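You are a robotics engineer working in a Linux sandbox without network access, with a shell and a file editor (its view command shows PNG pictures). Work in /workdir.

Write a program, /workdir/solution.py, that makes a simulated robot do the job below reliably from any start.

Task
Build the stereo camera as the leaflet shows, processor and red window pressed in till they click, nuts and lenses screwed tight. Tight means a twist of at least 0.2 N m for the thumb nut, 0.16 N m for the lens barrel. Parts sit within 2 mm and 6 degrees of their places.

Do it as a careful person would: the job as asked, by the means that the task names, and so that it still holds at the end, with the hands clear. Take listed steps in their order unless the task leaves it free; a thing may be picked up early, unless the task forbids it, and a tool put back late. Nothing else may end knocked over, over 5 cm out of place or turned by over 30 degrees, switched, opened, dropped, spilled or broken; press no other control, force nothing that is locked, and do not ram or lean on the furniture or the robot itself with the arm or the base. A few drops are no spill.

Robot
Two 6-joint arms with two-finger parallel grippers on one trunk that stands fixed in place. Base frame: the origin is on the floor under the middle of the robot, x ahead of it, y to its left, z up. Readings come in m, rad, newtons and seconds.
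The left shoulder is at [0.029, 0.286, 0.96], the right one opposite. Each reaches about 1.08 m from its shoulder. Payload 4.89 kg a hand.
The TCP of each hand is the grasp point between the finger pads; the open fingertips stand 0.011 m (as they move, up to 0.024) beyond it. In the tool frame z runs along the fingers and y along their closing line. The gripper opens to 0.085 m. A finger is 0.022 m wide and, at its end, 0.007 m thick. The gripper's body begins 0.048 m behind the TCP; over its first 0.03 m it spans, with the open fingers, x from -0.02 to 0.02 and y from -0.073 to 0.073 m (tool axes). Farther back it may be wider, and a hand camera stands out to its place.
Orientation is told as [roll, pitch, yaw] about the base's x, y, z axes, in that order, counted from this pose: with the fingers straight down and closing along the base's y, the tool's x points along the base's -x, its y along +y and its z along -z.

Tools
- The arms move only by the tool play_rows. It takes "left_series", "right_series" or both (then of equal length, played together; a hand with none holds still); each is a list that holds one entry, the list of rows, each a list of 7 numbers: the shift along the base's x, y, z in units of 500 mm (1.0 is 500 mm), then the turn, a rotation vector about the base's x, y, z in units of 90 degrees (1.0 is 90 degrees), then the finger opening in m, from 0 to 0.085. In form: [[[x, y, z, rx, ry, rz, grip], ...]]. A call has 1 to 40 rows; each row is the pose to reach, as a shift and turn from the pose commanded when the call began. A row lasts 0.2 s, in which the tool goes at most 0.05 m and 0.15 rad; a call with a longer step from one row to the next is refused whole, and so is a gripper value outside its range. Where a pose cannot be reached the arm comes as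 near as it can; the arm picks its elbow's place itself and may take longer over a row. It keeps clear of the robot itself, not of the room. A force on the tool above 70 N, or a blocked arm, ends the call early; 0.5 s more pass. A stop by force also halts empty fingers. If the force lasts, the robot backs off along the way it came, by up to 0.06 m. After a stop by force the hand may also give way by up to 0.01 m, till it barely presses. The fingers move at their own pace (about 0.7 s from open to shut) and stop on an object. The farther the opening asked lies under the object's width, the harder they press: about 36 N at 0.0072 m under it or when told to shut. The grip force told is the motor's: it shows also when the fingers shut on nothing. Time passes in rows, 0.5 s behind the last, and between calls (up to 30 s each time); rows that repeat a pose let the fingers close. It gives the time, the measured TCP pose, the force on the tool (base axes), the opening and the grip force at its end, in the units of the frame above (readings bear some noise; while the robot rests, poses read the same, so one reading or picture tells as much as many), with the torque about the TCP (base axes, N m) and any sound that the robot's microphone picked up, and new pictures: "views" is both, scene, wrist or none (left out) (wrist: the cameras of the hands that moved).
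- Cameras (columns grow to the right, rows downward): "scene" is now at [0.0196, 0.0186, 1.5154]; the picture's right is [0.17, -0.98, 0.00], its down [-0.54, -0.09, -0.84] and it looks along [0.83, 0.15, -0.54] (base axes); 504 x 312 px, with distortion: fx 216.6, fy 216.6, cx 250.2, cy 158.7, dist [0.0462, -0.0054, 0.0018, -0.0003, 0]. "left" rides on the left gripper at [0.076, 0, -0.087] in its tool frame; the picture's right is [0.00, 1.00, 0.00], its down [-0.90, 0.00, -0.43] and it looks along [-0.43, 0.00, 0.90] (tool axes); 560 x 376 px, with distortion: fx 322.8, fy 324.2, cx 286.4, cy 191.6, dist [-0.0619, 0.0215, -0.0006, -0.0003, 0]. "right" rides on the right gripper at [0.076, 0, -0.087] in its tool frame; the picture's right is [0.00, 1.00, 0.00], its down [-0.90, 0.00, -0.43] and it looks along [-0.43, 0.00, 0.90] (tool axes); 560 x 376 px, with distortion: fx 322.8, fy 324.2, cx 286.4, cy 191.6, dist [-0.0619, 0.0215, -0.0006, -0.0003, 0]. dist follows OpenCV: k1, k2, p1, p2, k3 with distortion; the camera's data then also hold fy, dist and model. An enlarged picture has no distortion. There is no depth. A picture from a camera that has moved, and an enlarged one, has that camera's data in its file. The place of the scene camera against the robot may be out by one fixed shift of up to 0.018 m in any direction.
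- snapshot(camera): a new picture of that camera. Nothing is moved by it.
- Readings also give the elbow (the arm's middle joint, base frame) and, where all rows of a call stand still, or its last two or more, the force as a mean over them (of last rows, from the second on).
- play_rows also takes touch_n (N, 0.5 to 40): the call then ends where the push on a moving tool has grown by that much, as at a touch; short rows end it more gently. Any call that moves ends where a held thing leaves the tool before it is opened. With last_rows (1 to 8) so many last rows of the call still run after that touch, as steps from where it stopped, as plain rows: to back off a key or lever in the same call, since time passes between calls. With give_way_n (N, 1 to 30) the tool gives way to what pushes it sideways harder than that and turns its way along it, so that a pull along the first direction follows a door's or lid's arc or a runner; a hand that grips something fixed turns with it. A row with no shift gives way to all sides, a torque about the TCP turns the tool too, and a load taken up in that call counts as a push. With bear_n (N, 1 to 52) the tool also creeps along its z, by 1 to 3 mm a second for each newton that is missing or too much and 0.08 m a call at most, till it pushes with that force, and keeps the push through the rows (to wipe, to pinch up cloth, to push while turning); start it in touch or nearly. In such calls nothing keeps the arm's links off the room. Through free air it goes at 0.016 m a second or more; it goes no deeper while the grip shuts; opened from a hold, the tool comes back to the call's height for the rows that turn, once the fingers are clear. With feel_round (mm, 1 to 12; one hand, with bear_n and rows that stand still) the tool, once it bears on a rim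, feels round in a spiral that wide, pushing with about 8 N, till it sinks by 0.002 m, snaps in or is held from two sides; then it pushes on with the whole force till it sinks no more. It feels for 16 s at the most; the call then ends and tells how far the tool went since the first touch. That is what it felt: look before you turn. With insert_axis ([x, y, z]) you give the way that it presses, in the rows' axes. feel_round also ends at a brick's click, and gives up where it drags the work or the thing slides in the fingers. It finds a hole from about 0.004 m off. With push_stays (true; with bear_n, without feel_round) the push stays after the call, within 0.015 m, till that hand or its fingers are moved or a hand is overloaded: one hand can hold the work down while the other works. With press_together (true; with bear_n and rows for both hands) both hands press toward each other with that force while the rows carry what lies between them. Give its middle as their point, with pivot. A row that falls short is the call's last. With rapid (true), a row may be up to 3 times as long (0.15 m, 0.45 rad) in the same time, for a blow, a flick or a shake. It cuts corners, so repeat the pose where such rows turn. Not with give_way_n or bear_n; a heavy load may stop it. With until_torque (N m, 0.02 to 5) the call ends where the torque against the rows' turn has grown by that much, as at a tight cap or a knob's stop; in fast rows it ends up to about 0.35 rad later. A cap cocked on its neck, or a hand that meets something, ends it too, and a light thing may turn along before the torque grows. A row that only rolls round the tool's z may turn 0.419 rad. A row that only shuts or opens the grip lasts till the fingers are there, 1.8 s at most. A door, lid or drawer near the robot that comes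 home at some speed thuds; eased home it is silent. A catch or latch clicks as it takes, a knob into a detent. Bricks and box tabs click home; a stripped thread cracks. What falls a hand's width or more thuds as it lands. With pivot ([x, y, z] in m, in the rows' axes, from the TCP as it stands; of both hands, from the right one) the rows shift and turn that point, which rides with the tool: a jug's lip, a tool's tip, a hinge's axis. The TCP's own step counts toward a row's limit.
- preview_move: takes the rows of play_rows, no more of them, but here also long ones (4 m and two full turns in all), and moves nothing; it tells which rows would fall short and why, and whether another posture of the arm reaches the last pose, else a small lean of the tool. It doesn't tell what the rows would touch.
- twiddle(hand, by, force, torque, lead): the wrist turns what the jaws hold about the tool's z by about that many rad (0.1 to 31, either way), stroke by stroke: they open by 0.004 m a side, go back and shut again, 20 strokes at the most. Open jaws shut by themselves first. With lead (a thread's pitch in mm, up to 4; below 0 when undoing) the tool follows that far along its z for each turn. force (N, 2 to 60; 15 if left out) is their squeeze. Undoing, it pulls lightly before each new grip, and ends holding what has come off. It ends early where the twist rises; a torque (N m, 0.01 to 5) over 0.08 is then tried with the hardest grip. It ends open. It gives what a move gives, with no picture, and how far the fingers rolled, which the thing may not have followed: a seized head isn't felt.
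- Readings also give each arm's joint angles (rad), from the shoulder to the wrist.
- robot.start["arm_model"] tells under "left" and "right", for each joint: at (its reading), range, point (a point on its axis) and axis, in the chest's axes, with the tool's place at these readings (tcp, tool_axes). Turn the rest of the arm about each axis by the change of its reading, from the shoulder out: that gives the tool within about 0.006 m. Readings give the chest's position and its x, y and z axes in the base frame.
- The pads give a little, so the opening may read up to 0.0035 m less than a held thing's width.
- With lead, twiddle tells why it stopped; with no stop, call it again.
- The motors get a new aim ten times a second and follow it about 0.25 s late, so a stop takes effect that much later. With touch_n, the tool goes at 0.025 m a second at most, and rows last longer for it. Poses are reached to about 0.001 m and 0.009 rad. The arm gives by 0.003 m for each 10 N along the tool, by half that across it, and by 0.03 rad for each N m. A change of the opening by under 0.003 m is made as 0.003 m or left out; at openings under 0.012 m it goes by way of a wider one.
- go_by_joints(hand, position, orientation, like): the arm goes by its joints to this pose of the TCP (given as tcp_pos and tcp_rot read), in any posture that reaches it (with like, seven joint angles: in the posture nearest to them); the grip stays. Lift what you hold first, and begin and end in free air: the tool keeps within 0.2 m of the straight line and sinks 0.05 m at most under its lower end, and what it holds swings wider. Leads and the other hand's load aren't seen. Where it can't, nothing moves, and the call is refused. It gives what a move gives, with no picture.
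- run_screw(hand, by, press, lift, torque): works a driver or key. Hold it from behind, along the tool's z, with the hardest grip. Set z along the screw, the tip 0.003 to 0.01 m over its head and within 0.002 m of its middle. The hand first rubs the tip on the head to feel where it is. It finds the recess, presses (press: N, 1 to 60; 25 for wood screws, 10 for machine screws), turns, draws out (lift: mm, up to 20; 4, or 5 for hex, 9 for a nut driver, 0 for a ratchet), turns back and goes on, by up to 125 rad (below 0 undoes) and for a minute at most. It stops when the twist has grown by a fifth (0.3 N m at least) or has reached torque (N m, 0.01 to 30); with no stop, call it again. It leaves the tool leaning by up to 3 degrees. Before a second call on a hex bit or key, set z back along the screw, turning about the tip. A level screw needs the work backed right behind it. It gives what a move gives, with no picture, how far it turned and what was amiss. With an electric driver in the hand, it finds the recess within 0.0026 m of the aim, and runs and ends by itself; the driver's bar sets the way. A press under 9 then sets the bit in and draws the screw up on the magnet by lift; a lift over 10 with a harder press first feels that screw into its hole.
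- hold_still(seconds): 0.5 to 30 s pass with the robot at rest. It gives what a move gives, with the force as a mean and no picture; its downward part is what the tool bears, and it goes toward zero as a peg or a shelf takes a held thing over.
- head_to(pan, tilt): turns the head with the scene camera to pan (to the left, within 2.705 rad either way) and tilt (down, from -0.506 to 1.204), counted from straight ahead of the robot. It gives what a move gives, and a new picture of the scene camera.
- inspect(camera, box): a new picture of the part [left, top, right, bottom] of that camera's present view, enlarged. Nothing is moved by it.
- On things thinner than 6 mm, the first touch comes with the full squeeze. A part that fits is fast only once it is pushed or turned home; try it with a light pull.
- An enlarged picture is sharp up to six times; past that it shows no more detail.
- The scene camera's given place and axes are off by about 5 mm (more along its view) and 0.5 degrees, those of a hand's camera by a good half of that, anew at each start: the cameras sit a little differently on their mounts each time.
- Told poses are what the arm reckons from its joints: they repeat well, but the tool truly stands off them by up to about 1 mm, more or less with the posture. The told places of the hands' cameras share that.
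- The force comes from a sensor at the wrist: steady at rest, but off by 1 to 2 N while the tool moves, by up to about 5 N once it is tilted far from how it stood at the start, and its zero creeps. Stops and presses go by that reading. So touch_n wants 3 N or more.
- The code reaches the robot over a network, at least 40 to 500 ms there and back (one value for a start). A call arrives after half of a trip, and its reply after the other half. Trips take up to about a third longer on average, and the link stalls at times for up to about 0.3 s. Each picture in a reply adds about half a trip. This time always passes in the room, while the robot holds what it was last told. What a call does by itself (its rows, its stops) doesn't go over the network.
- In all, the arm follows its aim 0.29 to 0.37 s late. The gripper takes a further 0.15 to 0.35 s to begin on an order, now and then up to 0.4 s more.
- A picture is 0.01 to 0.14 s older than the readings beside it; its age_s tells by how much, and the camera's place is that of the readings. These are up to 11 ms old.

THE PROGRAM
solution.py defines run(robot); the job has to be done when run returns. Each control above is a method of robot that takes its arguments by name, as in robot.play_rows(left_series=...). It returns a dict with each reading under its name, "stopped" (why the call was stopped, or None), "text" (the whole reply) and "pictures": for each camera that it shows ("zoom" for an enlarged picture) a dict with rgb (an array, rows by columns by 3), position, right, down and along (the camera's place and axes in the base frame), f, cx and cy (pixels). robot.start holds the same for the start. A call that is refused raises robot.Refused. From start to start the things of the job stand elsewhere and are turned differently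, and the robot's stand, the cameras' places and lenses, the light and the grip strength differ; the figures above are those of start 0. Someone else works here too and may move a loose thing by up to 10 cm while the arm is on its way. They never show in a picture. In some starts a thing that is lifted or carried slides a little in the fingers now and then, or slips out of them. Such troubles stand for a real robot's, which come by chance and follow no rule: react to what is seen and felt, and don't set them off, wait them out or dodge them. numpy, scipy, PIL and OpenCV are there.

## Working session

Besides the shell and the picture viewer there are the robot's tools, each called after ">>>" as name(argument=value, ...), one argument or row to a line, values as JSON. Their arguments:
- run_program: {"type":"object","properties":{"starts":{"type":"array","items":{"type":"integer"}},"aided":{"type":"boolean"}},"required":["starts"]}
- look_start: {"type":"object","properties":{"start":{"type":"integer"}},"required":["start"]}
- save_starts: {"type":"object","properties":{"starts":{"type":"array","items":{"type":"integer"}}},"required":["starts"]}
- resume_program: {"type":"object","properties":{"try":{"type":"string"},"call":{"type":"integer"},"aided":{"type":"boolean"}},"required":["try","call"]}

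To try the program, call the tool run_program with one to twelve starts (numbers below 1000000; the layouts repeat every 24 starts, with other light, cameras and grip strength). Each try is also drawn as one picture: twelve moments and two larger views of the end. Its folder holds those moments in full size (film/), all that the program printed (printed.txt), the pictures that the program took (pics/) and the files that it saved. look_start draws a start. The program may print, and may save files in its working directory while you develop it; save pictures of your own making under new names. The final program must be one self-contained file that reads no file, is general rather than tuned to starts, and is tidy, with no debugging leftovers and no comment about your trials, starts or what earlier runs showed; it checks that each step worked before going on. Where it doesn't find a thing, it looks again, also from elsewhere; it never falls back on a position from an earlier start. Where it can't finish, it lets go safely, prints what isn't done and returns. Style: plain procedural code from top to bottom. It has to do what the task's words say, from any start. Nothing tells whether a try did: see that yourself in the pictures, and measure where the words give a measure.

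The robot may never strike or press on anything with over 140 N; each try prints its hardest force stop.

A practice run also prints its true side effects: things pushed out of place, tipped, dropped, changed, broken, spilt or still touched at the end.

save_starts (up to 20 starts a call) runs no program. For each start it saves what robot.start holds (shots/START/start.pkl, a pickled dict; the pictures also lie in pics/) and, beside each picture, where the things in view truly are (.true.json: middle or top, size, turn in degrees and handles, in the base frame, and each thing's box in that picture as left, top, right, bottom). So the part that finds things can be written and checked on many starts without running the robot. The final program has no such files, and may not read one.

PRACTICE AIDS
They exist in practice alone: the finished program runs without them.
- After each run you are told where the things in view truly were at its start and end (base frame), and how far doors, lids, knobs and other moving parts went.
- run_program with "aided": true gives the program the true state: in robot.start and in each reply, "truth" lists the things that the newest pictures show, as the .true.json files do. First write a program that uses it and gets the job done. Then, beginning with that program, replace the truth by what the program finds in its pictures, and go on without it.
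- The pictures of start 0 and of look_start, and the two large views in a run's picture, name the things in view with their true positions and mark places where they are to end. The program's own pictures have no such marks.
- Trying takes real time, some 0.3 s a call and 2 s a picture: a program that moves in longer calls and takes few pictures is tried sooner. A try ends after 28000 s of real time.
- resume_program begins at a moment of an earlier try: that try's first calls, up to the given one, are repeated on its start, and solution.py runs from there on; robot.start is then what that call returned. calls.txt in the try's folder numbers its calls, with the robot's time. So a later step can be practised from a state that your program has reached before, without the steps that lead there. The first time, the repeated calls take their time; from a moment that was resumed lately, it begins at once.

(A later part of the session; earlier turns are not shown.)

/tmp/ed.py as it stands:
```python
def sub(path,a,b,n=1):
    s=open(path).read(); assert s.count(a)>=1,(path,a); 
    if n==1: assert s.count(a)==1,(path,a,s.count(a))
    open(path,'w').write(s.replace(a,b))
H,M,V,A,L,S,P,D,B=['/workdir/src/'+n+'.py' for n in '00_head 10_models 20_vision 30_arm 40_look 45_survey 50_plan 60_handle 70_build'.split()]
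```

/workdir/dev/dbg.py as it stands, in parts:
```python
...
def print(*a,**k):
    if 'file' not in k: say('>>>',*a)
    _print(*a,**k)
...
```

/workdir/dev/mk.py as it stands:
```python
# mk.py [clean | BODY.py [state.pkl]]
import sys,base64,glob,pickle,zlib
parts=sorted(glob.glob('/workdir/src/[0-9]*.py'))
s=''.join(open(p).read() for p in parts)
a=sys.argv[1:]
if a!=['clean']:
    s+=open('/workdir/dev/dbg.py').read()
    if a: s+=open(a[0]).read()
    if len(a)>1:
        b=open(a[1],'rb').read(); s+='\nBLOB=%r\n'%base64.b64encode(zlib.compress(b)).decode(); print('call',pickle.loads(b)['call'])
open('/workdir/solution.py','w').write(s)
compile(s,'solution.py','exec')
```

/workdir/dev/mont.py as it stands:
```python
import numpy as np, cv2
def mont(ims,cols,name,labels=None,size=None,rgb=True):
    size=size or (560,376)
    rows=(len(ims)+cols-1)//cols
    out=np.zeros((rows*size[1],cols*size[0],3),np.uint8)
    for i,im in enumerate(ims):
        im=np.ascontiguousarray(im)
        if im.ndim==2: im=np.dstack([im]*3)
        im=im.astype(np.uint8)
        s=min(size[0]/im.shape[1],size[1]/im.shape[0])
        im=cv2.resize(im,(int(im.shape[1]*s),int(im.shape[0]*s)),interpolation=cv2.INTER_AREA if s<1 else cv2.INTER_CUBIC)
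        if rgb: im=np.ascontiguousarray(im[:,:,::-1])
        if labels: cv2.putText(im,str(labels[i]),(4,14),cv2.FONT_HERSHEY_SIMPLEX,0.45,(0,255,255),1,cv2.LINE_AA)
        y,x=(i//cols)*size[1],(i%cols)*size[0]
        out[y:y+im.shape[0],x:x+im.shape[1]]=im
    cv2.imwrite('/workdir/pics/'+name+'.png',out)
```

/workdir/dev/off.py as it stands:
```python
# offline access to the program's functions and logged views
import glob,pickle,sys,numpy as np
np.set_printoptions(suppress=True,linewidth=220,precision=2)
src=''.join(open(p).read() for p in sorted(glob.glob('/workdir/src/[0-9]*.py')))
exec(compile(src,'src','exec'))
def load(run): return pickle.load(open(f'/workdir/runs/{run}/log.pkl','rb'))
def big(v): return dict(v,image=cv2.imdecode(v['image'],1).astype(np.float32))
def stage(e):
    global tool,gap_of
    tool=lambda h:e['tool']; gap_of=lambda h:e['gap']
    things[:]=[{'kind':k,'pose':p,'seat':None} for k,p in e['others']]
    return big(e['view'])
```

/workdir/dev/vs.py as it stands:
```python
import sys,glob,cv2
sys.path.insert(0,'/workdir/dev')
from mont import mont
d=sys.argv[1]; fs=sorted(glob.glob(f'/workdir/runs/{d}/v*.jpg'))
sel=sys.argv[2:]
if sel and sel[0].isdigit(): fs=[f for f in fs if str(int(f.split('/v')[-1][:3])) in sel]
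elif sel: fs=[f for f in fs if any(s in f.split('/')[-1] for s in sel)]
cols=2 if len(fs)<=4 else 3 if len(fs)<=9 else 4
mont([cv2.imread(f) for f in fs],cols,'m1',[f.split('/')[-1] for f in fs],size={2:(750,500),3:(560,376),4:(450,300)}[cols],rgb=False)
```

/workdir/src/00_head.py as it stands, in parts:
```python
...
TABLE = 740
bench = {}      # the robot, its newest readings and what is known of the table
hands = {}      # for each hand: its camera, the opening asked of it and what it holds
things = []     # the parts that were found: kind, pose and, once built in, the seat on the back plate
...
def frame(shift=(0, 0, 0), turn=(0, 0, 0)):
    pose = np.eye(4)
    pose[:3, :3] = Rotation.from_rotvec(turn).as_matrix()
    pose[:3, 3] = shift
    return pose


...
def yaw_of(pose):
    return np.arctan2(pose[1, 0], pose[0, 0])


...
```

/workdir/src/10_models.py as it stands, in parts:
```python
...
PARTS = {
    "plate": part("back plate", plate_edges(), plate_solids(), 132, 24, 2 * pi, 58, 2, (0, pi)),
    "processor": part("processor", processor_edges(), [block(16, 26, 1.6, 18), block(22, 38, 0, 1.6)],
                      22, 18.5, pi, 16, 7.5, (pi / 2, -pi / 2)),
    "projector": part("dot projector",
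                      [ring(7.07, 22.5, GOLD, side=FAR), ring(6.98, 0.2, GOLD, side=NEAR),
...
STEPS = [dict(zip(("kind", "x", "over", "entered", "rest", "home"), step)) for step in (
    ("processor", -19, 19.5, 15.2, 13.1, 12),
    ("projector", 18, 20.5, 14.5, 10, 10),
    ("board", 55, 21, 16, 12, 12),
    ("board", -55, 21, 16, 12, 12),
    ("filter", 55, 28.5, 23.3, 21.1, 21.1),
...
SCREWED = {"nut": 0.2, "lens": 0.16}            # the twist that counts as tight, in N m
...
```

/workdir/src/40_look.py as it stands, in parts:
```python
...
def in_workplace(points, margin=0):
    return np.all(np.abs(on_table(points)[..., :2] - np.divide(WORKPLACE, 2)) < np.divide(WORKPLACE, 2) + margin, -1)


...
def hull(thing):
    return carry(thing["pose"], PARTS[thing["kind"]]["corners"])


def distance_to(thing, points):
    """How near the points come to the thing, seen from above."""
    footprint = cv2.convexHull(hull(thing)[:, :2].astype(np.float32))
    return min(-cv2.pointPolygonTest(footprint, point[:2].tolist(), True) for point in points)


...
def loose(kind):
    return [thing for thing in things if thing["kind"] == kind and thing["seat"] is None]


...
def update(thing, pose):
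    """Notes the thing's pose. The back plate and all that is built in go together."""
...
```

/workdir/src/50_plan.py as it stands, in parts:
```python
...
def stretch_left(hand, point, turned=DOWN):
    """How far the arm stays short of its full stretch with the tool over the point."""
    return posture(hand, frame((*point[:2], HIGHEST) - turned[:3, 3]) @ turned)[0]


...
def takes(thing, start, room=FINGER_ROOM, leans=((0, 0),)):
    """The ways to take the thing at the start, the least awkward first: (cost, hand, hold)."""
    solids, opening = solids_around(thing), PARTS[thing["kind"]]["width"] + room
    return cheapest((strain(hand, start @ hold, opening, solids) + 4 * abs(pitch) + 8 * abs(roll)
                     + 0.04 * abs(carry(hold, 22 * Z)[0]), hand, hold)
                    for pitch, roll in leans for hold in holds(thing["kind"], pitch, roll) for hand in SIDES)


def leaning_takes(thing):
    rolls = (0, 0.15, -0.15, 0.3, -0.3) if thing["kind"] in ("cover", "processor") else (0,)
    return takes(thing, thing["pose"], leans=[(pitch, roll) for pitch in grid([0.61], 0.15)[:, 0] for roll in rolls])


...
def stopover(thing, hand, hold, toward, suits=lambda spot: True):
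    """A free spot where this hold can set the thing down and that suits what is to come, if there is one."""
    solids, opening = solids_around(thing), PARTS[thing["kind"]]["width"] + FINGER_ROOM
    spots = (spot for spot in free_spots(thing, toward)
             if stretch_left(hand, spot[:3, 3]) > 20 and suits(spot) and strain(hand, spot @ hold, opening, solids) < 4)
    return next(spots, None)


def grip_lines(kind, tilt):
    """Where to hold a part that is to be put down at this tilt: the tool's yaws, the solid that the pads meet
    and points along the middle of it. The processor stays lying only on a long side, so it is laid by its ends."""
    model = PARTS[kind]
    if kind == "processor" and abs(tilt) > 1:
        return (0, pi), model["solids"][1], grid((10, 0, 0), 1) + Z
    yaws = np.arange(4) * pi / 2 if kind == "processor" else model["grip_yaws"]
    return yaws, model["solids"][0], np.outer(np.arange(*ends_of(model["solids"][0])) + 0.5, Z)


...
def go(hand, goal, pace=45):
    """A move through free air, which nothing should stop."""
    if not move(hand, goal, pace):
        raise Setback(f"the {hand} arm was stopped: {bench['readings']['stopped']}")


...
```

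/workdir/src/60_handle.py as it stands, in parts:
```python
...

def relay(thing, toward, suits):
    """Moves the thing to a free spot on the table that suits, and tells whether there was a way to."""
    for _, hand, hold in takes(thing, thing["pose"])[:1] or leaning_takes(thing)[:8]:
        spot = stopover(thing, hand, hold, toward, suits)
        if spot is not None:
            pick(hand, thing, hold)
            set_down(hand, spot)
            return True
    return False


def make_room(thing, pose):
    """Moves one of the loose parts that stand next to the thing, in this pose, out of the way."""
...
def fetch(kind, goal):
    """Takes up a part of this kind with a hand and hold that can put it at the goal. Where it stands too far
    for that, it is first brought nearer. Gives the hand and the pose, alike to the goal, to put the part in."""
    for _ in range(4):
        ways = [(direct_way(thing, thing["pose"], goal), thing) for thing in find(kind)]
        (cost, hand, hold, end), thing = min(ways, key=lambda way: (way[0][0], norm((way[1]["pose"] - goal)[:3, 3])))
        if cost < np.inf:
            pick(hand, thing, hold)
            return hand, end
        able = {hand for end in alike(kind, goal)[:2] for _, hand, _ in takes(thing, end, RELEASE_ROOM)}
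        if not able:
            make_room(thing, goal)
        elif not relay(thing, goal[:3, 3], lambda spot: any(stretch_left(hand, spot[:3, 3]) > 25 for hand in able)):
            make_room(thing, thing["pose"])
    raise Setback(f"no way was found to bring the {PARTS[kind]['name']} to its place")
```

View /workdir/pics/m1.png

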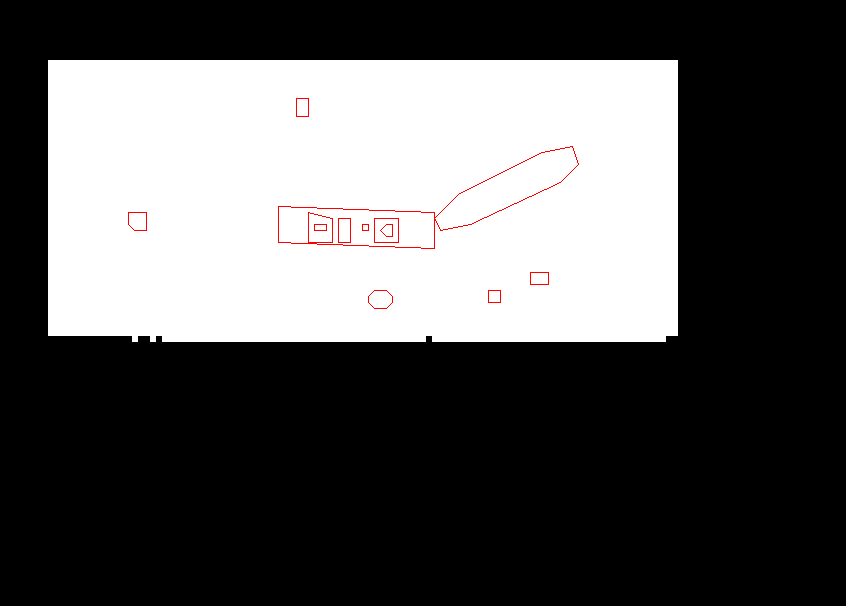

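```bash
cd /workdir; cat > /tmp/e10.py <<'EOF'
exec(open('/tmp/ed.py').read())
sub(D,'''def relay(thing, toward, suits):
    """Moves the thing to a free spot on the table that suits, and tells whether there was a way to."""
    for _, hand, hold in takes(thing, thing["pose"])[:1] or leaning_takes(thing)[:8]:
        spot = stopover(thing, hand, hold, toward, suits)
        if spot is not None:
            pick(hand, thing, hold)
            set_down(hand, spot)
            return True
    return False
''','''def relay(thing, toward, suits):
    """Moves the thing to a free spot on the table that suits, and tells whether there was a way to."""
    way = relay_way(thing, toward, suits)
    if way:
        hand, hold, spot = way
        pick(hand, thing, hold)
        set_down(hand, spot)
    return bool(way)
''')
sub(P,'''def grip_lines(kind, tilt):''','''def relay_way(thing, toward, suits):
    """How to move the thing to a free spot that suits, if there is a way: (hand, hold, spot)."""
    for _, hand, hold in takes(thing, thing["pose"])[:4] or leaning_takes(thing)[:8]:
        spot = stopover(thing, hand, hold, toward, suits)
        if spot is not None:
            return hand, hold, spot
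    return None


def bottleneck(thing, toward, suits):
    """The pose around which loose parts keep the thing from being moved: where it stands or where it would go."""
    known, can_take = list(things), bool(leaning_takes(thing))
    things[:] = [other for other in known if other is thing or other["seat"] is not None]
    way = relay_way(thing, toward, suits)
    things[:] = known
    return way[2] if way and can_take else thing["pose"]


def grip_lines(kind, tilt):''')
sub(D,'''        if not able:
            make_room(thing, goal)
        elif not relay(thing, goal[:3, 3], lambda spot: any(stretch_left(hand, spot[:3, 3]) > 25 for hand in able)):
            make_room(thing, thing["pose"])
''','''        nearer = thing, goal[:3, 3], lambda spot: any(stretch_left(hand, spot[:3, 3]) > 25 for hand in able)
        if not able:
            make_room(thing, goal)
        elif not relay(*nearer):
            make_room(thing, bottleneck(*nearer))
''')
EOF
python3 /tmp/e10.py
cat > dev/mc.py <<'EOF'
# Monte Carlo of the planner with ideal execution: mc.py first last
import sys,pickle,glob,time,copy
exec(open('/workdir/dev/off.py').read())
files={}
for f in sorted(glob.glob('/workdir/runs/05[4-9]_start*/state_found_*.pkl')):
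    files[int(f.split('start')[1].split('/')[0])%24]=f
files=[files[k] for k in sorted(files)]
LOGS=[]; MOVES=[0]
def scatter(thing,near,spread):
    for _ in range(300):
        p=frame((*(near[:2]+rng.normal(0,spread,2)),TABLE),rng.uniform(-pi,pi)*Z if not PARTS[thing['kind']]['long'] else (yaw_of(thing['pose'])+rng.normal(0,.5))*Z)
        there=dict(thing,pose=p); H=hull(there)
        if not in_workplace(H,-5).all(): continue
        pts=np.concatenate([np.linspace(a,b,8) for a,b in zip(H,np.roll(H,2,0))])
        if all(distance_to(o,pts)>1 and distance_to(there,hull(o))>1 for o in things if o is not thing and (o['seat'] is None or o['kind']=='plate')):
            thing['pose']=p; return
def slip(thing,goal):
    if rng.random()<PSLIP and thing['kind']!='plate':
        u=rng.random(); scatter(thing,u*goal[:3,3]+(1-u)*thing['pose'][:3,3],15 if PARTS[thing['kind']]['long'] else 45)
        LOGS.append(('slip',thing['kind'],thing['pose'][:2,3].round().tolist())); raise Slip()
class Slip(Exception): pass
HELD=[None]
def pick(hand,thing,hold):
    if rng.random()<0.04:
        scatter(thing,thing['pose'][:3,3],50); LOGS.append(('moved',thing['kind'],thing['pose'][:2,3].round().tolist())); raise Slip()
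    HELD[0]=thing; MOVES[0]+=1
def set_down(hand,spot):
    slip(HELD[0],spot); LOGS.append(('relay',hand,HELD[0]['kind'],HELD[0]['pose'][:2,3].round().tolist(),spot[:2,3].round().tolist())); HELD[0]['pose']=spot
def find(kind): return loose(kind)
def co(step):
    hand,end=fetch(step['kind'],bench['work']@frame((step['x'],0,step['rest'])))
    t=HELD[0]; slip(t,end); t['seat']=inv(bench['work'])@end; t['pose']=end
    if step['kind'] in SCREWED:
        pv=end[:3,3]; R=frame(pv,-abs(rng.normal(0,0.06))*Z)@frame(-pv); update(t,R@t['pose'])
def per(action,*a):
    fails=0
    while fails<4:
        try: action(*a); return True
        except Slip: pass
        except Setback as e: fails+=1; LOGS.append(('setback',str(e)))
    return False
for n in range(int(sys.argv[1]),int(sys.argv[2])):
    rng=np.random.default_rng(n); PSLIP=0.25; LOGS.clear(); MOVES[0]=0; t0=time.process_time()
    st=pickle.load(open(files[n%len(files)],'rb')); bench.clear(); bench.update(st['bench']); things[:]=st['things']; hands.update(st['hands'])
    ok=per(lay_out_plate); i=-1
    if ok:
        for i,step in enumerate(STEPS):
            ok=per(co,step)
            if not ok: break
    print(n,'ok' if ok else 'FAIL step %d'%i,'moves',MOVES[0],'setbacks',sum(l[0]=='setback' for l in LOGS),'%.0fs'%(time.process_time()-t0),flush=True)
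    if not ok:
        print('   ',LOGS[-7:]); pickle.dump(dict(bench=bench,things=things,hands=hands,step=i),open('/tmp/mc_%d.pkl'%n,'wb'))
EOF
export OMP_NUM_THREADS=1 OPENBLAS_NUM_THREADS=1; (timeout 550 python3 dev/mc.py 0 24 > /tmp/mc0.txt 2>&1 &  timeout 550 python3 dev/mc.py 24 48 > /tmp/mc1.txt 2>&1; wait); cat /tmp/mc0.txt /tmp/mc1.txt
```

```text
0 ok moves 20 setbacks 0 11s
1 ok moves 19 setbacks 0 11s
2 ok moves 17 setbacks 0 10s
3 ok moves 24 setbacks 0 14s
4 ok moves 23 setbacks 0 13s
5 ok moves 17 setbacks 0 9s
6 ok moves 15 setbacks 0 8s
7 ok moves 18 setbacks 0 21s
8 ok moves 22 setbacks 0 14s
9 ok moves 14 setbacks 0 10s
10 ok moves 24 setbacks 0 14s
11 ok moves 28 setbacks 0 21s
12 ok moves 22 setbacks 0 22s
13 ok moves 22 setbacks 0 13s
14 ok moves 18 setbacks 0 12s
15 ok moves 16 setbacks 0 7s
16 ok moves 22 setbacks 0 12s
17 ok moves 25 setbacks 0 16s
18 ok moves 20 setbacks 0 13s
19 ok moves 21 setbacks 0 14s
20 ok moves 22 setbacks 0 15s
21 ok moves 17 setbacks 0 11s
22 ok moves 18 setbacks 0 8s
23 ok moves 19 setbacks 0 8s
24 ok moves 21 setbacks 0 12s
25 ok moves 24 setbacks 0 13s
26 ok moves 17 setbacks 0 8s
27 ok moves 19 setbacks 0 12s
28 ok moves 19 setbacks 0 9s
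29 ok moves 19 setbacks 0 18s
30 ok moves 19 setbacks 0 10s
31 ok moves 22 setbacks 0 12s
32 ok moves 16 setbacks 0 8s
33 ok moves 15 setbacks 0 8s
34 ok moves 21 setbacks 0 31s
35 ok moves 18 setbacks 0 11s
36 ok moves 17 setbacks 0 10s
37 ok moves 25 setbacks 0 13s
38 ok moves 18 setbacks 0 9s
39 ok moves 17 setbacks 0 9s
40 ok moves 20 setbacks 0 15s
41 ok moves 23 setbacks 0 20s
42 ok moves 15 setbacks 0 8s
43 ok moves 22 setbacks 0 14s
44 ok moves 17 setbacks 0 10s
45 ok moves 17 setbacks 0 11s
46 ok moves 19 setbacks 0 12s
47 ok moves 24 setbacks 0 22s
```

```bash
cd /workdir; export OMP_NUM_THREADS=1 OPENBLAS_NUM_THREADS=1; (nohup python3 dev/mc.py 48 348 > /tmp/mc0.txt 2>&1 &) ; (nohup python3 dev/mc.py 348 648 > /tmp/mc1.txt 2>&1 &); echo "
def body(robot): rest_from(6)" > dev/b_r6.py; python3 dev/mk.py dev/b_r6.py runs/056_start145/state_06_c268.pkl; grep -n "STROKE\|see .* \(plate\|cover\)" runs/056_start144/trace.txt | cut -c1-170 | tail -40
```

```text
call 268
176:[ 532 c285]    see 70 cover share 0.89 n 243 d [ 0.09 -0.04 -0.05] [-0.09 -0.02 -0.  ] at [820.52  78.74 778.08]
182:[ 547 c291]    see 71 cover share 0.89 n 374 d [ 0.3   0.31 -0.23] [-0.    0.12 -0.06] at [821.06  78.59 749.7 ]
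189:[ 575 c304]    see 74 plate share 0.92 n 36 d [-0.36  0.8   0.36] [ 0.07 -0.38 -0.  ] at [821.65  79.15 740.36]
197:[ 591 c314]    see 77 plate share 0.69 n 35 d [ 0.4  -0.34  0.02] [-0.   -0.02  0.43] at [821.24  78.82 740.02]
208:[ 714 c359] STROKE nut 0.1 True []
210:[ 727 c364] STROKE nut 0.22 True []
212:[ 739 c370] STROKE nut 0.32 False []
214:[ 752 c376] STROKE nut 0.32 False []
216:[ 765 c382] STROKE nut 0.32 False []
218:[ 778 c388] STROKE nut 0.32 False []
220:[ 782 c391]    see 79 plate share 0.85 n 54 d [-0.25  0.32  0.03] [ 0.02 -0.04 -0.16] at [821.66  78.98 740.03]
223:[ 790 c396]    see 81 cover share 1.00 n 457 d [-0.29  0.61  0.11] [ 0.07  0.03 -0.1 ] at [822.31  79.16 750.11]
229:[ 815 c408]    see 84 plate share 1.00 n 42 d [ 0.67 -0.34  0.01] [ 0.   -0.    0.02] at [821.86  78.57 740.01]
236:[ 832 c418]    see 87 plate share 1.00 n 45 d [ 0.07 -0.62  0.05] [ 0.04  0.05 -0.02] at [821.24  78.62 740.05]
246:[ 940 c458] STROKE nut 0.1 True []
248:[ 955 c463] STROKE nut 0.22 False []
250:[ 965 c469] STROKE nut 0.22 True []
252:[ 977 c475] STROKE nut 0.32 False []
254:[ 990 c481] STROKE nut 0.32 False []
256:[1002 c487] STROKE nut 0.32 False []
258:[1015 c493] STROKE nut 0.32 False []
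260:[1020 c496]    see 89 plate share 1.00 n 51 d [0.45 0.02 0.07] [ 0.06  0.07 -0.05] at [820.79  78.28 740.07]
263:[1028 c501]    see 91 cover share 0.96 n 443 d [ 0.47 -0.74 -0.09] [-0.   -0.03  0.19] at [819.97  77.94 749.91]
269:[1057 c514]    see 94 cover share 0.91 n 187 d [-1.06  1.79  0.74] [ 0.04 -0.03 -0.03] at [821.93  78.66 750.74]
276:[1073 c524]    see 97 cover share 0.96 n 298 d [-0.54 -0.03  0.59] [ 0.08  0.23 -0.02] at [822.    79.19 750.59]
282:[1089 c533]    see 99 cover share 0.97 n 300 d [0.1  0.25 0.56] [ 0.11  0.19 -0.05] at [822.23  79.05 750.56]
290:[1124 c548]    see 103 cover share 0.86 n 161 d [ 0.87 -0.79 -0.2 ] [-0.06  0.12  0.14] at [821.29  78.34 749.8 ]
297:[1138 c557]    see 106 cover share 0.81 n 161 d [ 0.67 -0.59 -0.33] [ 0.06  0.06 -0.24] at [820.58  77.79 749.67]
305:[1216 c585] STROKE lens 0.1 True []
307:[1227 c591] STROKE lens 0.18 True []
309:[1238 c597] STROKE lens 0.28 True []
311:[1243 c600]    see 108 cover share 0.93 n 138 d [ 0.65 -0.35 -0.31] [-0.02  0.07  0.63] at [826.74  75.89 749.69]
314:[1251 c605]    see 110 cover share 0.94 n 229 d [ 0.24 -0.6  -0.07] [-0.   -0.01  0.03] at [826.1   75.84 749.93]
326:[1321 c633]    see 115 cover share 0.84 n 161 d [-0.62  0.38 -0.34] [-0.06 -0.26 -0.49] at [826.64  76.32 749.66]
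334:[1338 c643]    see 118 cover share 0.95 n 99 d [ 0.06  0.42 -0.27] [ 0.21 -0.01  0.2 ] at [827.02  76.14 749.73]
342:[1418 c673] STROKE lens 0.1 True []
344:[1428 c679] STROKE lens 0.18 True []
346:[1439 c685] STROKE lens 0.28 True []
348:[1444 c688]    see 120 cover share 0.93 n 72 d [ 0.79  0.69 -0.22] [ 0.04 -0.01 -0.12] at [824.24  76.36 749.78]
351:[1451 c693]    see 122 cover share 0.93 n 100 d [ 0.84 -0.44 -0.01] [-0.    0.    0.23] at [823.53  75.74 749.99]
```

>>> resume_program(
  try="runs/056_start145",
  call=268,
)

```text
start 145: the program ran to its end; ended at 1957 s after 598 calls; force stops 0; side effects: none; picture: runs/057_start145/film.png
truly, at the start (base frame, m): back plate middle [0.824, 0.114, 0.752], turned -92.0 degrees; sensor board middle [0.69, 0.43, 0.747], turned 9.0 degrees; filter cell middle [0.729, 0.194, 0.747], turned 159.0 degrees; sensor board middle [0.851, -0.348, 0.747], turned 51.0 degrees; filter cell middle [0.951, 0.18, 0.747], turned -95.0 degrees; dot projector middle [0.786, -0.075, 0.752], turned -148.0 degrees; front cover middle [0.987, -0.105, 0.757], turned 82.0 degrees; processor module middle [0.879, 0.302, 0.749], turned -22.0 degrees; thumb nut middle [0.738, -0.195, 0.747], turned -108.0 degrees; projector window middle [0.711, -0.121, 0.748], turned -135.0 degrees; lens barrel middle [0.837, 0.474, 0.756], turned -33.0 degrees; lens barrel middle [0.706, 0.07, 0.756], turned 74.0 degrees
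truly, at the end (base frame, m): back plate middle [0.819, 0.11, 0.752], turned -100.0 degrees; front cover middle [0.82, 0.11, 0.767], turned -100.0 degrees; thumb nut middle [0.839, 0.222, 0.762], turned -111.0 degrees; thumb nut middle [0.799, -0.001, 0.762], turned -36.0 degrees; projector window middle [0.816, 0.092, 0.786], turned -175.0 degrees; lens barrel middle [0.829, 0.164, 0.796], turned -58.0 degrees; lens barrel middle [0.81, 0.056, 0.796], turned 71.0 degrees
Setback: the thumb nut has slid in the fingers
Setback: the thumb nut slipped out of the fingers
Setback: neither hand can get at the thumb nut or its place
Setback: the fingers missed the thumb nut
Setback: the thumb nut slipped out of the fingers
Setback: the lens barrel slipped out of the fingers
undone 0
```

```bash
cd /workdir; grep -v "STROKE\|settle\|landed\|until_torque" runs/057_start145/trace.txt | cut -c1-220 | head -130
```

```text
[ 488 c268] === step 6 cover 0
[ 488 c268] make_room cover
[ 488 c268] pick ('right', 'window', array([ 710.77, -120.89]), 'lean 0.00', 'posture', array([173.01,   0.24,   0.02]))
[ 497 c271]    see 0 window share 1.00 n 86 d [ 0.03 -0.25 -0.16] [0.01 0.04 0.  ] at [ 710.8  -121.14  739.84]
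[ 503 c275]    see 1 window share 0.97 n 76 d [ 0.49 -0.18  0.06] [ 0.   -0.01  0.  ] at [ 711.28 -121.32  739.9 ]
[ 503 c275] set_down ('right', array([ 680., -200.]), '0')
[ 514 c279]       right {'touch_n': 4} p [ 679.7 -200.2  770.5] F [0.5 0.6 0.8] T [-0.06  0.05 -0.02] gap 21.7/40 row 11 (right hand): the force on the tool changed by as much as was   load [ 316.1  -132.94    0.11] roll
[ 514 c279] let_go p [ 679.7 -200.2  770.5] F [0.5 0.6 0.8] T [-0.06  0.05 -0.02] gap 21.7/40 row 11 (right hand): the force on the tool changed by as much as was   load [ 316.1  -132.94    0.11]
[ 517 c281] make_room cover
[ 517 c281] pick ('right', 'nut', array([ 738.12, -194.69]), 'lean 0.00', 'posture', array([169.76,   0.13,   0.13]))
[ 528 c285]    see 2 nut share 0.99 n 77 d [ 0.04 -0.44 -0.02] [0.   0.01 0.  ] at [ 738.16 -195.14  739.98]
[ 534 c289]    see 3 nut share 0.83 n 69 d [ 0.19  0.19 -0.01] [ 0.01  0.01 -0.  ] at [ 738.35 -194.94  739.97]
[ 534 c289] set_down ('right', array([ 720., -280.]), '0')
[ 544 c293]       right {'touch_n': 4} p [ 720.1 -280.4  767.4] F [0.6 0.5 1. ] T [-0.07  0.08 -0.02] gap 25.5/40 row 12 (right hand): the force on the tool changed by as much as was   load [395.19 -90.51   0.13] roll 0.
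[ 544 c293] let_go p [ 720.1 -280.4  767.4] F [0.6 0.5 1. ] T [-0.07  0.08 -0.02] gap 25.5/40 row 12 (right hand): the force on the tool changed by as much as was   load [395.19 -90.51   0.13]
[ 548 c295] pick ('right', 'cover', array([ 888.41, -141.65]), 'lean 0.00', 'posture', array([52.02,  0.17, -1.27]))
[ 555 c299]    see 4 cover share 0.96 n 386 d [-0.29  0.04 -0.07] [ 0.1  -0.05  0.03] at [ 888.51 -141.92  739.93]
[ 563 c303]    see 5 cover share 0.94 n 251 d [ 0.63  0.14 -0.04] [ 0.04 -0.04 -0.15] at [ 888.09 -141.42  739.89]
[ 563 c303] set_down ('right', array([ 760., -120.]), '117')
[ 563 c303]    route [[889, -142], [880, -180], [760, -120]]
[ 577 c308]       right {'touch_n': 4} p [ 760.5 -120.5  766.3] F [0.4 0.7 0.5] T [-0.04  0.09 -0.01] gap 53.9/40 row 11 (right hand): the force on the tool changed by as much as was   load [233.95 -55.77   0.05] roll -1
[ 577 c308] let_go p [ 760.5 -120.5  766.3] F [0.4 0.7 0.5] T [-0.04  0.09 -0.01] gap 53.9/40 row 11 (right hand): the force on the tool changed by as much as was   load [233.95 -55.77   0.05]
[ 581 c310] pick ('left', 'cover', array([ 760.01, -120.11]), 'lean 0.00', 'posture', array([41.5 , -0.5 , -0.59]))
[ 593 c315]    see 6 cover share 0.95 n 385 d [-0.61 -0.04 -0.18] [ 0.1  -0.04 -0.22] at [ 760.33 -120.64  739.82]
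[ 600 c319]    see 7 cover share 0.93 n 283 d [-0.1   0.21  0.08] [ 0.08 -0.08 -0.13] at [ 760.19 -120.83  739.91]
[ 610 c322]    see 8 plate share 0.98 n 104 d [-0.63  1.82  0.24] [0.22 0.02 0.11] at [824.61 112.63 740.24]
[ 610 c323]    see 9 cover share 0.89 n 285 d [-0.12 -0.17 -0.11] [-0.31  0.05  0.1 ] at [743.86 160.16 793.3 ]
[ 616 c326]    see 10 cover share 0.93 n 285 d [-0.04 -0.02 -0.01] [-0.03  0.02 -0.01] at [824.61 112.43 778.09]
[ 624 c328]       left {'touch_n': 4} p [824.6 112.5 776.1] F [0.1 0.  0.8] T [ 0.07 -0.01 -0.01] gap 53.9/39 row 27 (left hand): the force on the tool changed by as much as was a  load [0.1  0.05 9.65] roll 1.76
[ 624 c328] let_go p [824.6 112.5 776.1] F [0.1 0.  0.8] T [ 0.07 -0.01 -0.01] gap 53.9/39 row 27 (left hand): the force on the tool changed by as much as was a  load [0.1  0.05 9.65]
[ 626 c329] confirm ('cover', 10)
[ 631 c332]    see 11 cover share 0.97 n 365 d [ 0.41  0.35 -0.32] [-0.17 -0.27 -0.17] at [824.91 112.21 749.92]
[ 631 c332]    truth []
[ 631 c332] === step 7 nut 113
[ 631 c332] pick ('right', 'nut', array([ 720.45, -280.24]), 'lean 0.00', 'posture', array([169.76,   0.01,  -0.01]))
[ 642 c337]    see 12 nut share 0.97 n 78 d [-0.2   0.13 -0.03] [-0.    0.02 -0.  ] at [ 720.25 -280.12  739.97]
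[ 648 c341]    see 13 nut share 0.82 n 74 d [-0.14 -0.05 -0.02] [-0.01  0.01 -0.  ] at [ 720.12 -280.17  739.95]
[ 648 c341]    route [[720, -280], [840, -100], [838, 26]]
[ 659 c345]    see 14 plate share 1.00 n 37 d [-0.94 -0.62  0.18] [ 0.03 -0.19 -0.  ] at [824.02 113.59 740.18]
[ 659 c346]    see 15 nut share 0.78 n 76 d [-1.35 -0.03 -0.26] [0.1  0.68 0.  ] at [837.01  25.07 796.78]
[ 659 c346] >>> Setback: the thumb nut has slid in the fingers
[ 659 c346] take_stock 
[ 659 c346] set_down ('right', array([ 840., -100.]), '58')
[ 669 c349]       right {'touch_n': 4} p [ 840.  -100.2  772.5] F [0.5 0.6 1. ] T [-0.06  0.05 -0.02] gap 25.5/40 row 9 (right hand): the force on the tool changed by as much as was a  load [213.32  22.09   4.07] roll 0.
[ 669 c349] let_go p [ 840.  -100.2  772.5] F [0.5 0.6 1. ] T [-0.06  0.05 -0.02] gap 25.5/40 row 9 (right hand): the force on the tool changed by as much as was a  load [213.32  22.09   4.07]
[ 671 c350] forget nut [ 840.09 -100.26  744.95]
[ 684 c356]    see 16 cover share 0.95 n 475 d [ 1.8  -0.17 -0.08] [-0.01 -0.09 -0.18] at [823.79 111.83 749.92]
[ 695 c359] look_around ('right', array([ 780.4, -100.3, 1000. ]))
[ 695 c361]   blob 17 [ 841. -100.] 25 -> nut [840.09 -99.88] -0 [('nut', 0.97), ('lens', 0.27), ('filter', 0.23)]
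[ 695 c361]    truth []
[ 695 c361] forget nut [840.09 -99.88 739.98]
[ 712 c367]   make_out 18 nut [ 840. -100.] 6s *(0.96 t1 [ 840. -100.  746.])
[ 712 c367]    truth []
[ 712 c367] === step 7 nut 113
[ 712 c367] pick ('right', 'nut', array([840.54, -99.99]), 'lean 0.00', 'posture', array([82.28,  0.23,  0.03]))
[ 726 c370]    see 21 nut share 0.99 n 77 d [-0.43 -0.14 -0.07] [-0.01  0.03 -0.  ] at [ 840.11 -100.13  739.93]
[ 732 c374]    see 22 nut share 0.84 n 69 d [0.25 0.11 0.01] [-0.01 -0.01 -0.  ] at [ 840.36 -100.02  739.93]
[ 738 c377]    see 23 plate share 1.00 n 37 d [-1.69  0.07  0.14] [ 0.02 -0.14  0.13] at [823.92 113.49 740.14]
[ 738 c378]    see 24 nut share 0.83 n 69 d [ 0.   -0.   -0.01] [-0.04 -0.05  0.  ] at [836.1   25.17 796.03]
[ 744 c381]    see 25 nut share 0.83 n 69 d [ 0.03  0.01 -0.01] [-0.02 -0.03 -0.  ] at [819.81   0.3  767.41]
[ 749 c383]       right {'touch_n': 4} p [820.8   0.3 789.1] F [0.4 0.  1. ] T [ 0.02  0.1  -0.04] gap 25.5/40 row 7 (right hand): the force on the tool changed by as much as was a  load [113.1    0.15  20.5 ] roll 0.66
[ 749 c383] let_go p [820.8   0.3 789.1] F [0.4 0.  1. ] T [ 0.02  0.1  -0.04] gap 25.5/40 row 7 (right hand): the force on the tool changed by as much as was a  load [113.1    0.15  20.5 ]
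[ 751 c384] confirm ('nut', 21.3)
[ 755 c387]    see 26 plate share 1.00 n 36 d [ 0.33 -0.13  0.11] [ 0.04 -0.11  0.17] at [823.77 113.17 740.11]
[ 755 c388]    see 27 nut share 0.86 n 77 d [-0.46  0.02 -0.15] [0.05 0.32 0.  ] at [820.45  -0.06 761.49]
[ 755 c388]    truth []
[ 900 c444] confirm ('nut', 14.3)
[ 904 c447]    see 28 plate share 1.00 n 59 d [0.42 0.37 0.14] [ 0.09 -0.16 -0.28] at [823.77 112.48 740.14]
[ 904 c448]    see 29 nut share 0.94 n 78 d [ 0.25  0.09 -0.06] [ 0.15  0.12 -0.  ] at [820.35  -0.19 754.68]
[ 904 c448]    truth []
[ 912 c452]    see 30 cover share 0.94 n 458 d [ 0.79 -0.06 -0.05] [ 0.02 -0.02 -0.16] at [823.67 111.72 749.95]
[ 912 c452] === step 8 nut -113
[ 912 c452] pick ('left', 'nut', array([1025.7 ,  199.08]), 'lean 0.45', 'posture', array([36.16, -0.07, -0.18]))
[ 925 c456]    see 31 nut share 0.95 n 79 d [ 0.65 -0.93  0.01] [-0.01 -0.    0.  ] at [1026.35  198.15  740.01]
[ 931 c460]    see 32 nut share 0.85 n 70 d [ 0.48 -0.   -0.04] [-0.01 -0.01  0.  ] at [1026.83  198.14  739.97]
[ 931 c460] set_down ('left', array([920., 220.]), '-0')
[ 945 c464]       left {'touch_n': 4} p [915.9 221.2 770. ] F [-0.7 -0.8  1.3] T [ 0.1  -0.09  0.07] gap 25.5/40 row 13 (left hand): the force on the tool changed by as much as was a  load [-111.31   93.19   -0.11] roll 
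[ 945 c464] let_go p [915.9 221.2 770. ] F [-0.7 -0.8  1.3] T [ 0.1  -0.09  0.07] gap 25.5/40 row 13 (left hand): the force on the tool changed by as much as was a  load [-111.31   93.19   -0.11]
[ 949 c466] pick ('left', 'nut', array([920.6, 219.8]), 'lean 0.00', 'posture', array([41.96, -0.08,  0.07]))
[ 956 c470]    see 33 nut share 0.99 n 76 d [-0.46 -0.01 -0.05] [-0.01  0.02  0.  ] at [920.14 219.79 739.95]
[ 962 c474]    see 34 nut share 0.85 n 75 d [-0.19 -0.05 -0.04] [-0.02  0.03 -0.  ] at [919.95 219.75 739.91]
[ 967 c476]       left {} p [859.  223.5 824. ] F [0.1 0.1 0.1] T [-0.01  0.02  0.01] gap 0.0/21 row 8 (left hand): the held thing left the tool; the commanded pose i  load [-112.76   31.43   56.49] roll 0.03
[ 967 c476] let_go p [859.  223.5 824. ] F [0.1 0.1 0.1] T [-0.01  0.02  0.01] gap 0.0/21 row 8 (left hand): the held thing left the tool; the commanded pose i  load [-112.76   31.43   56.49]
[ 970 c477] forget nut [858.9  223.36 796.41]
[ 970 c477] >>> Setback: the thumb nut slipped out of the fingers
[ 970 c477] take_stock 
[ 976 c481]    see 35 cover share 0.96 n 460 d [ 0.76 -0.2  -0.17] [-0.   -0.07 -0.06] at [823.45 110.97 749.83]
[ 979 c482] look_around ('left', array([ 799.1,  223.4, 1000.2]))
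[ 979 c484]   blob 36 [886. 252.] 24 -> None None None [('nut', 0.67), ('filter', 0.31), ('window', 0.26)]
[ 979 c484]    odd [[886.0, 252.0]]
[ 979 c484]    truth []
[ 996 c490]   make_out 37 nut [886. 252.] 74s - *(0.42 t89 [807. 218. 754.]) - (0.39 t178 [884. 253. 752.]) - - - - - - - -
[ 996 c490]    truth []
[ 996 c490] make_room nut
[ 996 c490] forget nut [814.71 217.89 753.64]
[ 996 c490] >>> Setback: neither hand can get at the thumb nut or its place
[ 996 c490] take_stock 
[1031 c492]    see 40 cover share 0.98 n 460 d [ 0.37  0.13 -0.11] [-0.   -0.08 -0.1 ] at [823.56 110.6  749.89]
[1034 c493] look_around ('left', array([ 754.6,  217.8, 1000. ]))
[1034 c495]   blob 41 [886. 252.] 24 -> None None None [('nut', 0.69), ('filter', 0.3), ('window', 0.25)]
[1034 c495]    odd [[886.0, 252.0]]
[1034 c495]    truth []
[1050 c501]   make_out 42 nut [886. 252.] 56s - *(0.47 t90 [803. 224. 759.]) (0.43 t40 [892. 252. 747.]) (0.40 t178 [884. 252. 751.]) - - - (0.43 t89 [807. 209. 757.]) - - - -
[1050 c501]    truth []
[1050 c501] way_up nut left tilt 90 -> 99 tool z [ 0.02 -0.26 -0.97] [-0.   -0.11 -0.99] opening (np.float64(25.6), 16) spot [720.   232.58 755.08] 4s
[1094 c506] forget nut [795.29 224.03 758.96]
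[1094 c506] >>> Setback: the fingers missed the thumb nut
[1094 c506] take_stock 
[1103 c511]    see 45 cover share 0.98 n 460 d [ 1.32  0.3  -0.16] [-0.   -0.06 -0.03] at [823.82 109.26 749.84]
[1106 c512] look_around ('left', array([734.9, 224.4, 999.8]))
[1106 c514]   blob 46 [885. 252.] 24 -> None None None [('nut', 0.7), ('filter', 0.25), ('window', 0.22)]
[1106 c514]    odd [[885.0, 252.0]]
[1106 c514]    truth []
[1122 c520]   make_out 47 nut [885. 252.] 14s - (0.43 t90 [803. 224. 753.]) (0.36 t39 [891. 254. 748.]) *(0.59 t179 [889. 253. 744.])
[1122 c520]    truth []
[1122 c520] way_up nut left tilt 179 -> 99 tool z [ 0.   -0.89 -0.46] [ 0.    0.34 -0.94] opening (np.float64(25.6), 16) spot [720.   232.58 754.86] 0s
[1149 c525] set_down ('left', array([720.  , 232.58]), '180')
[1149 c525]    route [[889, 268], [800, 305], [720, 226]]
[1164 c530]       left {'touch_n': 4} p [719.9 226.1 770.5] F [0.4 0.  0.3] T [0.06 0.03 0.04] gap 25.9/40 row 13 (left hand): the force on the tool changed by as much as was a  load [-119.09 -108.27   14.54] roll 1.79
[1164 c530] let_go p [719.9 226.1 770.5] F [0.4 0.  0.3] T [0.06 0.03 0.04] gap 25.9/40 row 13 (left hand): the force on the tool changed by as much as was a  load [-119.09 -108.27   14.54]
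[1166 c531] forget nut [720.06 232.31 754.27]
[1168 c532] forget nut [720.06 232.31 754.27]
[1176 c535] look_around ('left', array([ 659.7,  232.4, 1000. ]))
[1176 c537]   blob 50 [715. 237.] 22 -> None None None [('filter', 0.22), ('nut', 0.2), ('lens', 0.19)]
[1176 c537]    odd [[715.0, 237.0]]
[1176 c537]    truth []
[1192 c543]   make_out 51 nut [715. 237.] 10s - *(0.56 t90 [713. 237. 750.])
[1192 c543]    truth []
[1192 c543] way_up nut left tilt 90 -> 0 tool z [ 0.01 -0.42 -0.91] [-0.   -0.91 -0.41] opening (np.float64(25.6), 16) spot [720. 160. 740.] 2s
[1220 c548] set_down ('left', array([720., 160.]), '-90')
```

```bash
cd /workdir; python3 dev/vs.py 057_start145 37 38 39 42 43 44 47 48 49; cat dev/t_seek.py | head -60; cat /tmp/mc0.txt /tmp/mc1.txt | grep -c ok; grep -A1 FAIL /tmp/mc?.txt
```

```text
exec(open('/workdir/dev/off.py').read())
import time
NAMES={'processor':'processor','projector':'dot proje','board':'sensor bo','filter':'filter ce','nut':'thumb nut','window':'projector','lens':'lens barr','cover':'front cov','plate':'back plat'}
part,parts=map(int,sys.argv[1:3]); n=0
for run in sys.argv[3:]:
  for d in sorted(glob.glob(f'/workdir/runs/{run}*')):
    for e in load(d.split('/')[-1]):
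        if e['kind']!='seek': continue
        n+=1
        if n%parts!=part: continue
        things[:]=e['things']; views=[big(v) for v in e['views']]; k=e['what']; t=time.process_time()
        r=make_out(k,views,e['place']); tr=[x[1:] for x in e['truth'] if x[0]==NAMES[k]]
        got=r and (*carry(r['pose'],PARTS[k]['height']/2*Z).round().astype(int).tolist(),int(np.degrees(np.arccos(np.clip(r['pose'][2,2],-1,1)))))
        ok=(not r and not tr) or bool(r) and any(norm(np.subtract(got[:3],x[:3]))<3.5 and abs(got[3]-x[4])<9 for x in tr)
        print('ok ' if ok else 'BAD',d[-11:],e['shot'],k,got,tr,'%.0fs'%(time.process_time()-t),flush=True)
339
/tmp/mc0.txt:193 FAIL step 8 moves 18 setbacks 4 8s
/tmp/mc0.txt-    [('relay', 'left', 'filter', [951.0, 181.0], [900.0, 180.0]), ('relay', 'right', 'cover', [986.0, -105.0], [780.0, -80.0]), ('slip', 'nut', [1088.0, 175.0]), ('setback', 'neither hand can get at the thumb nut or its place'), ('setback', 'neither hand can get at the thumb nut or its place'), ('setback', 'neither hand can get at the thumb nut or its place'), ('setback', 'neither hand can get at the thumb nut or its place')]
```

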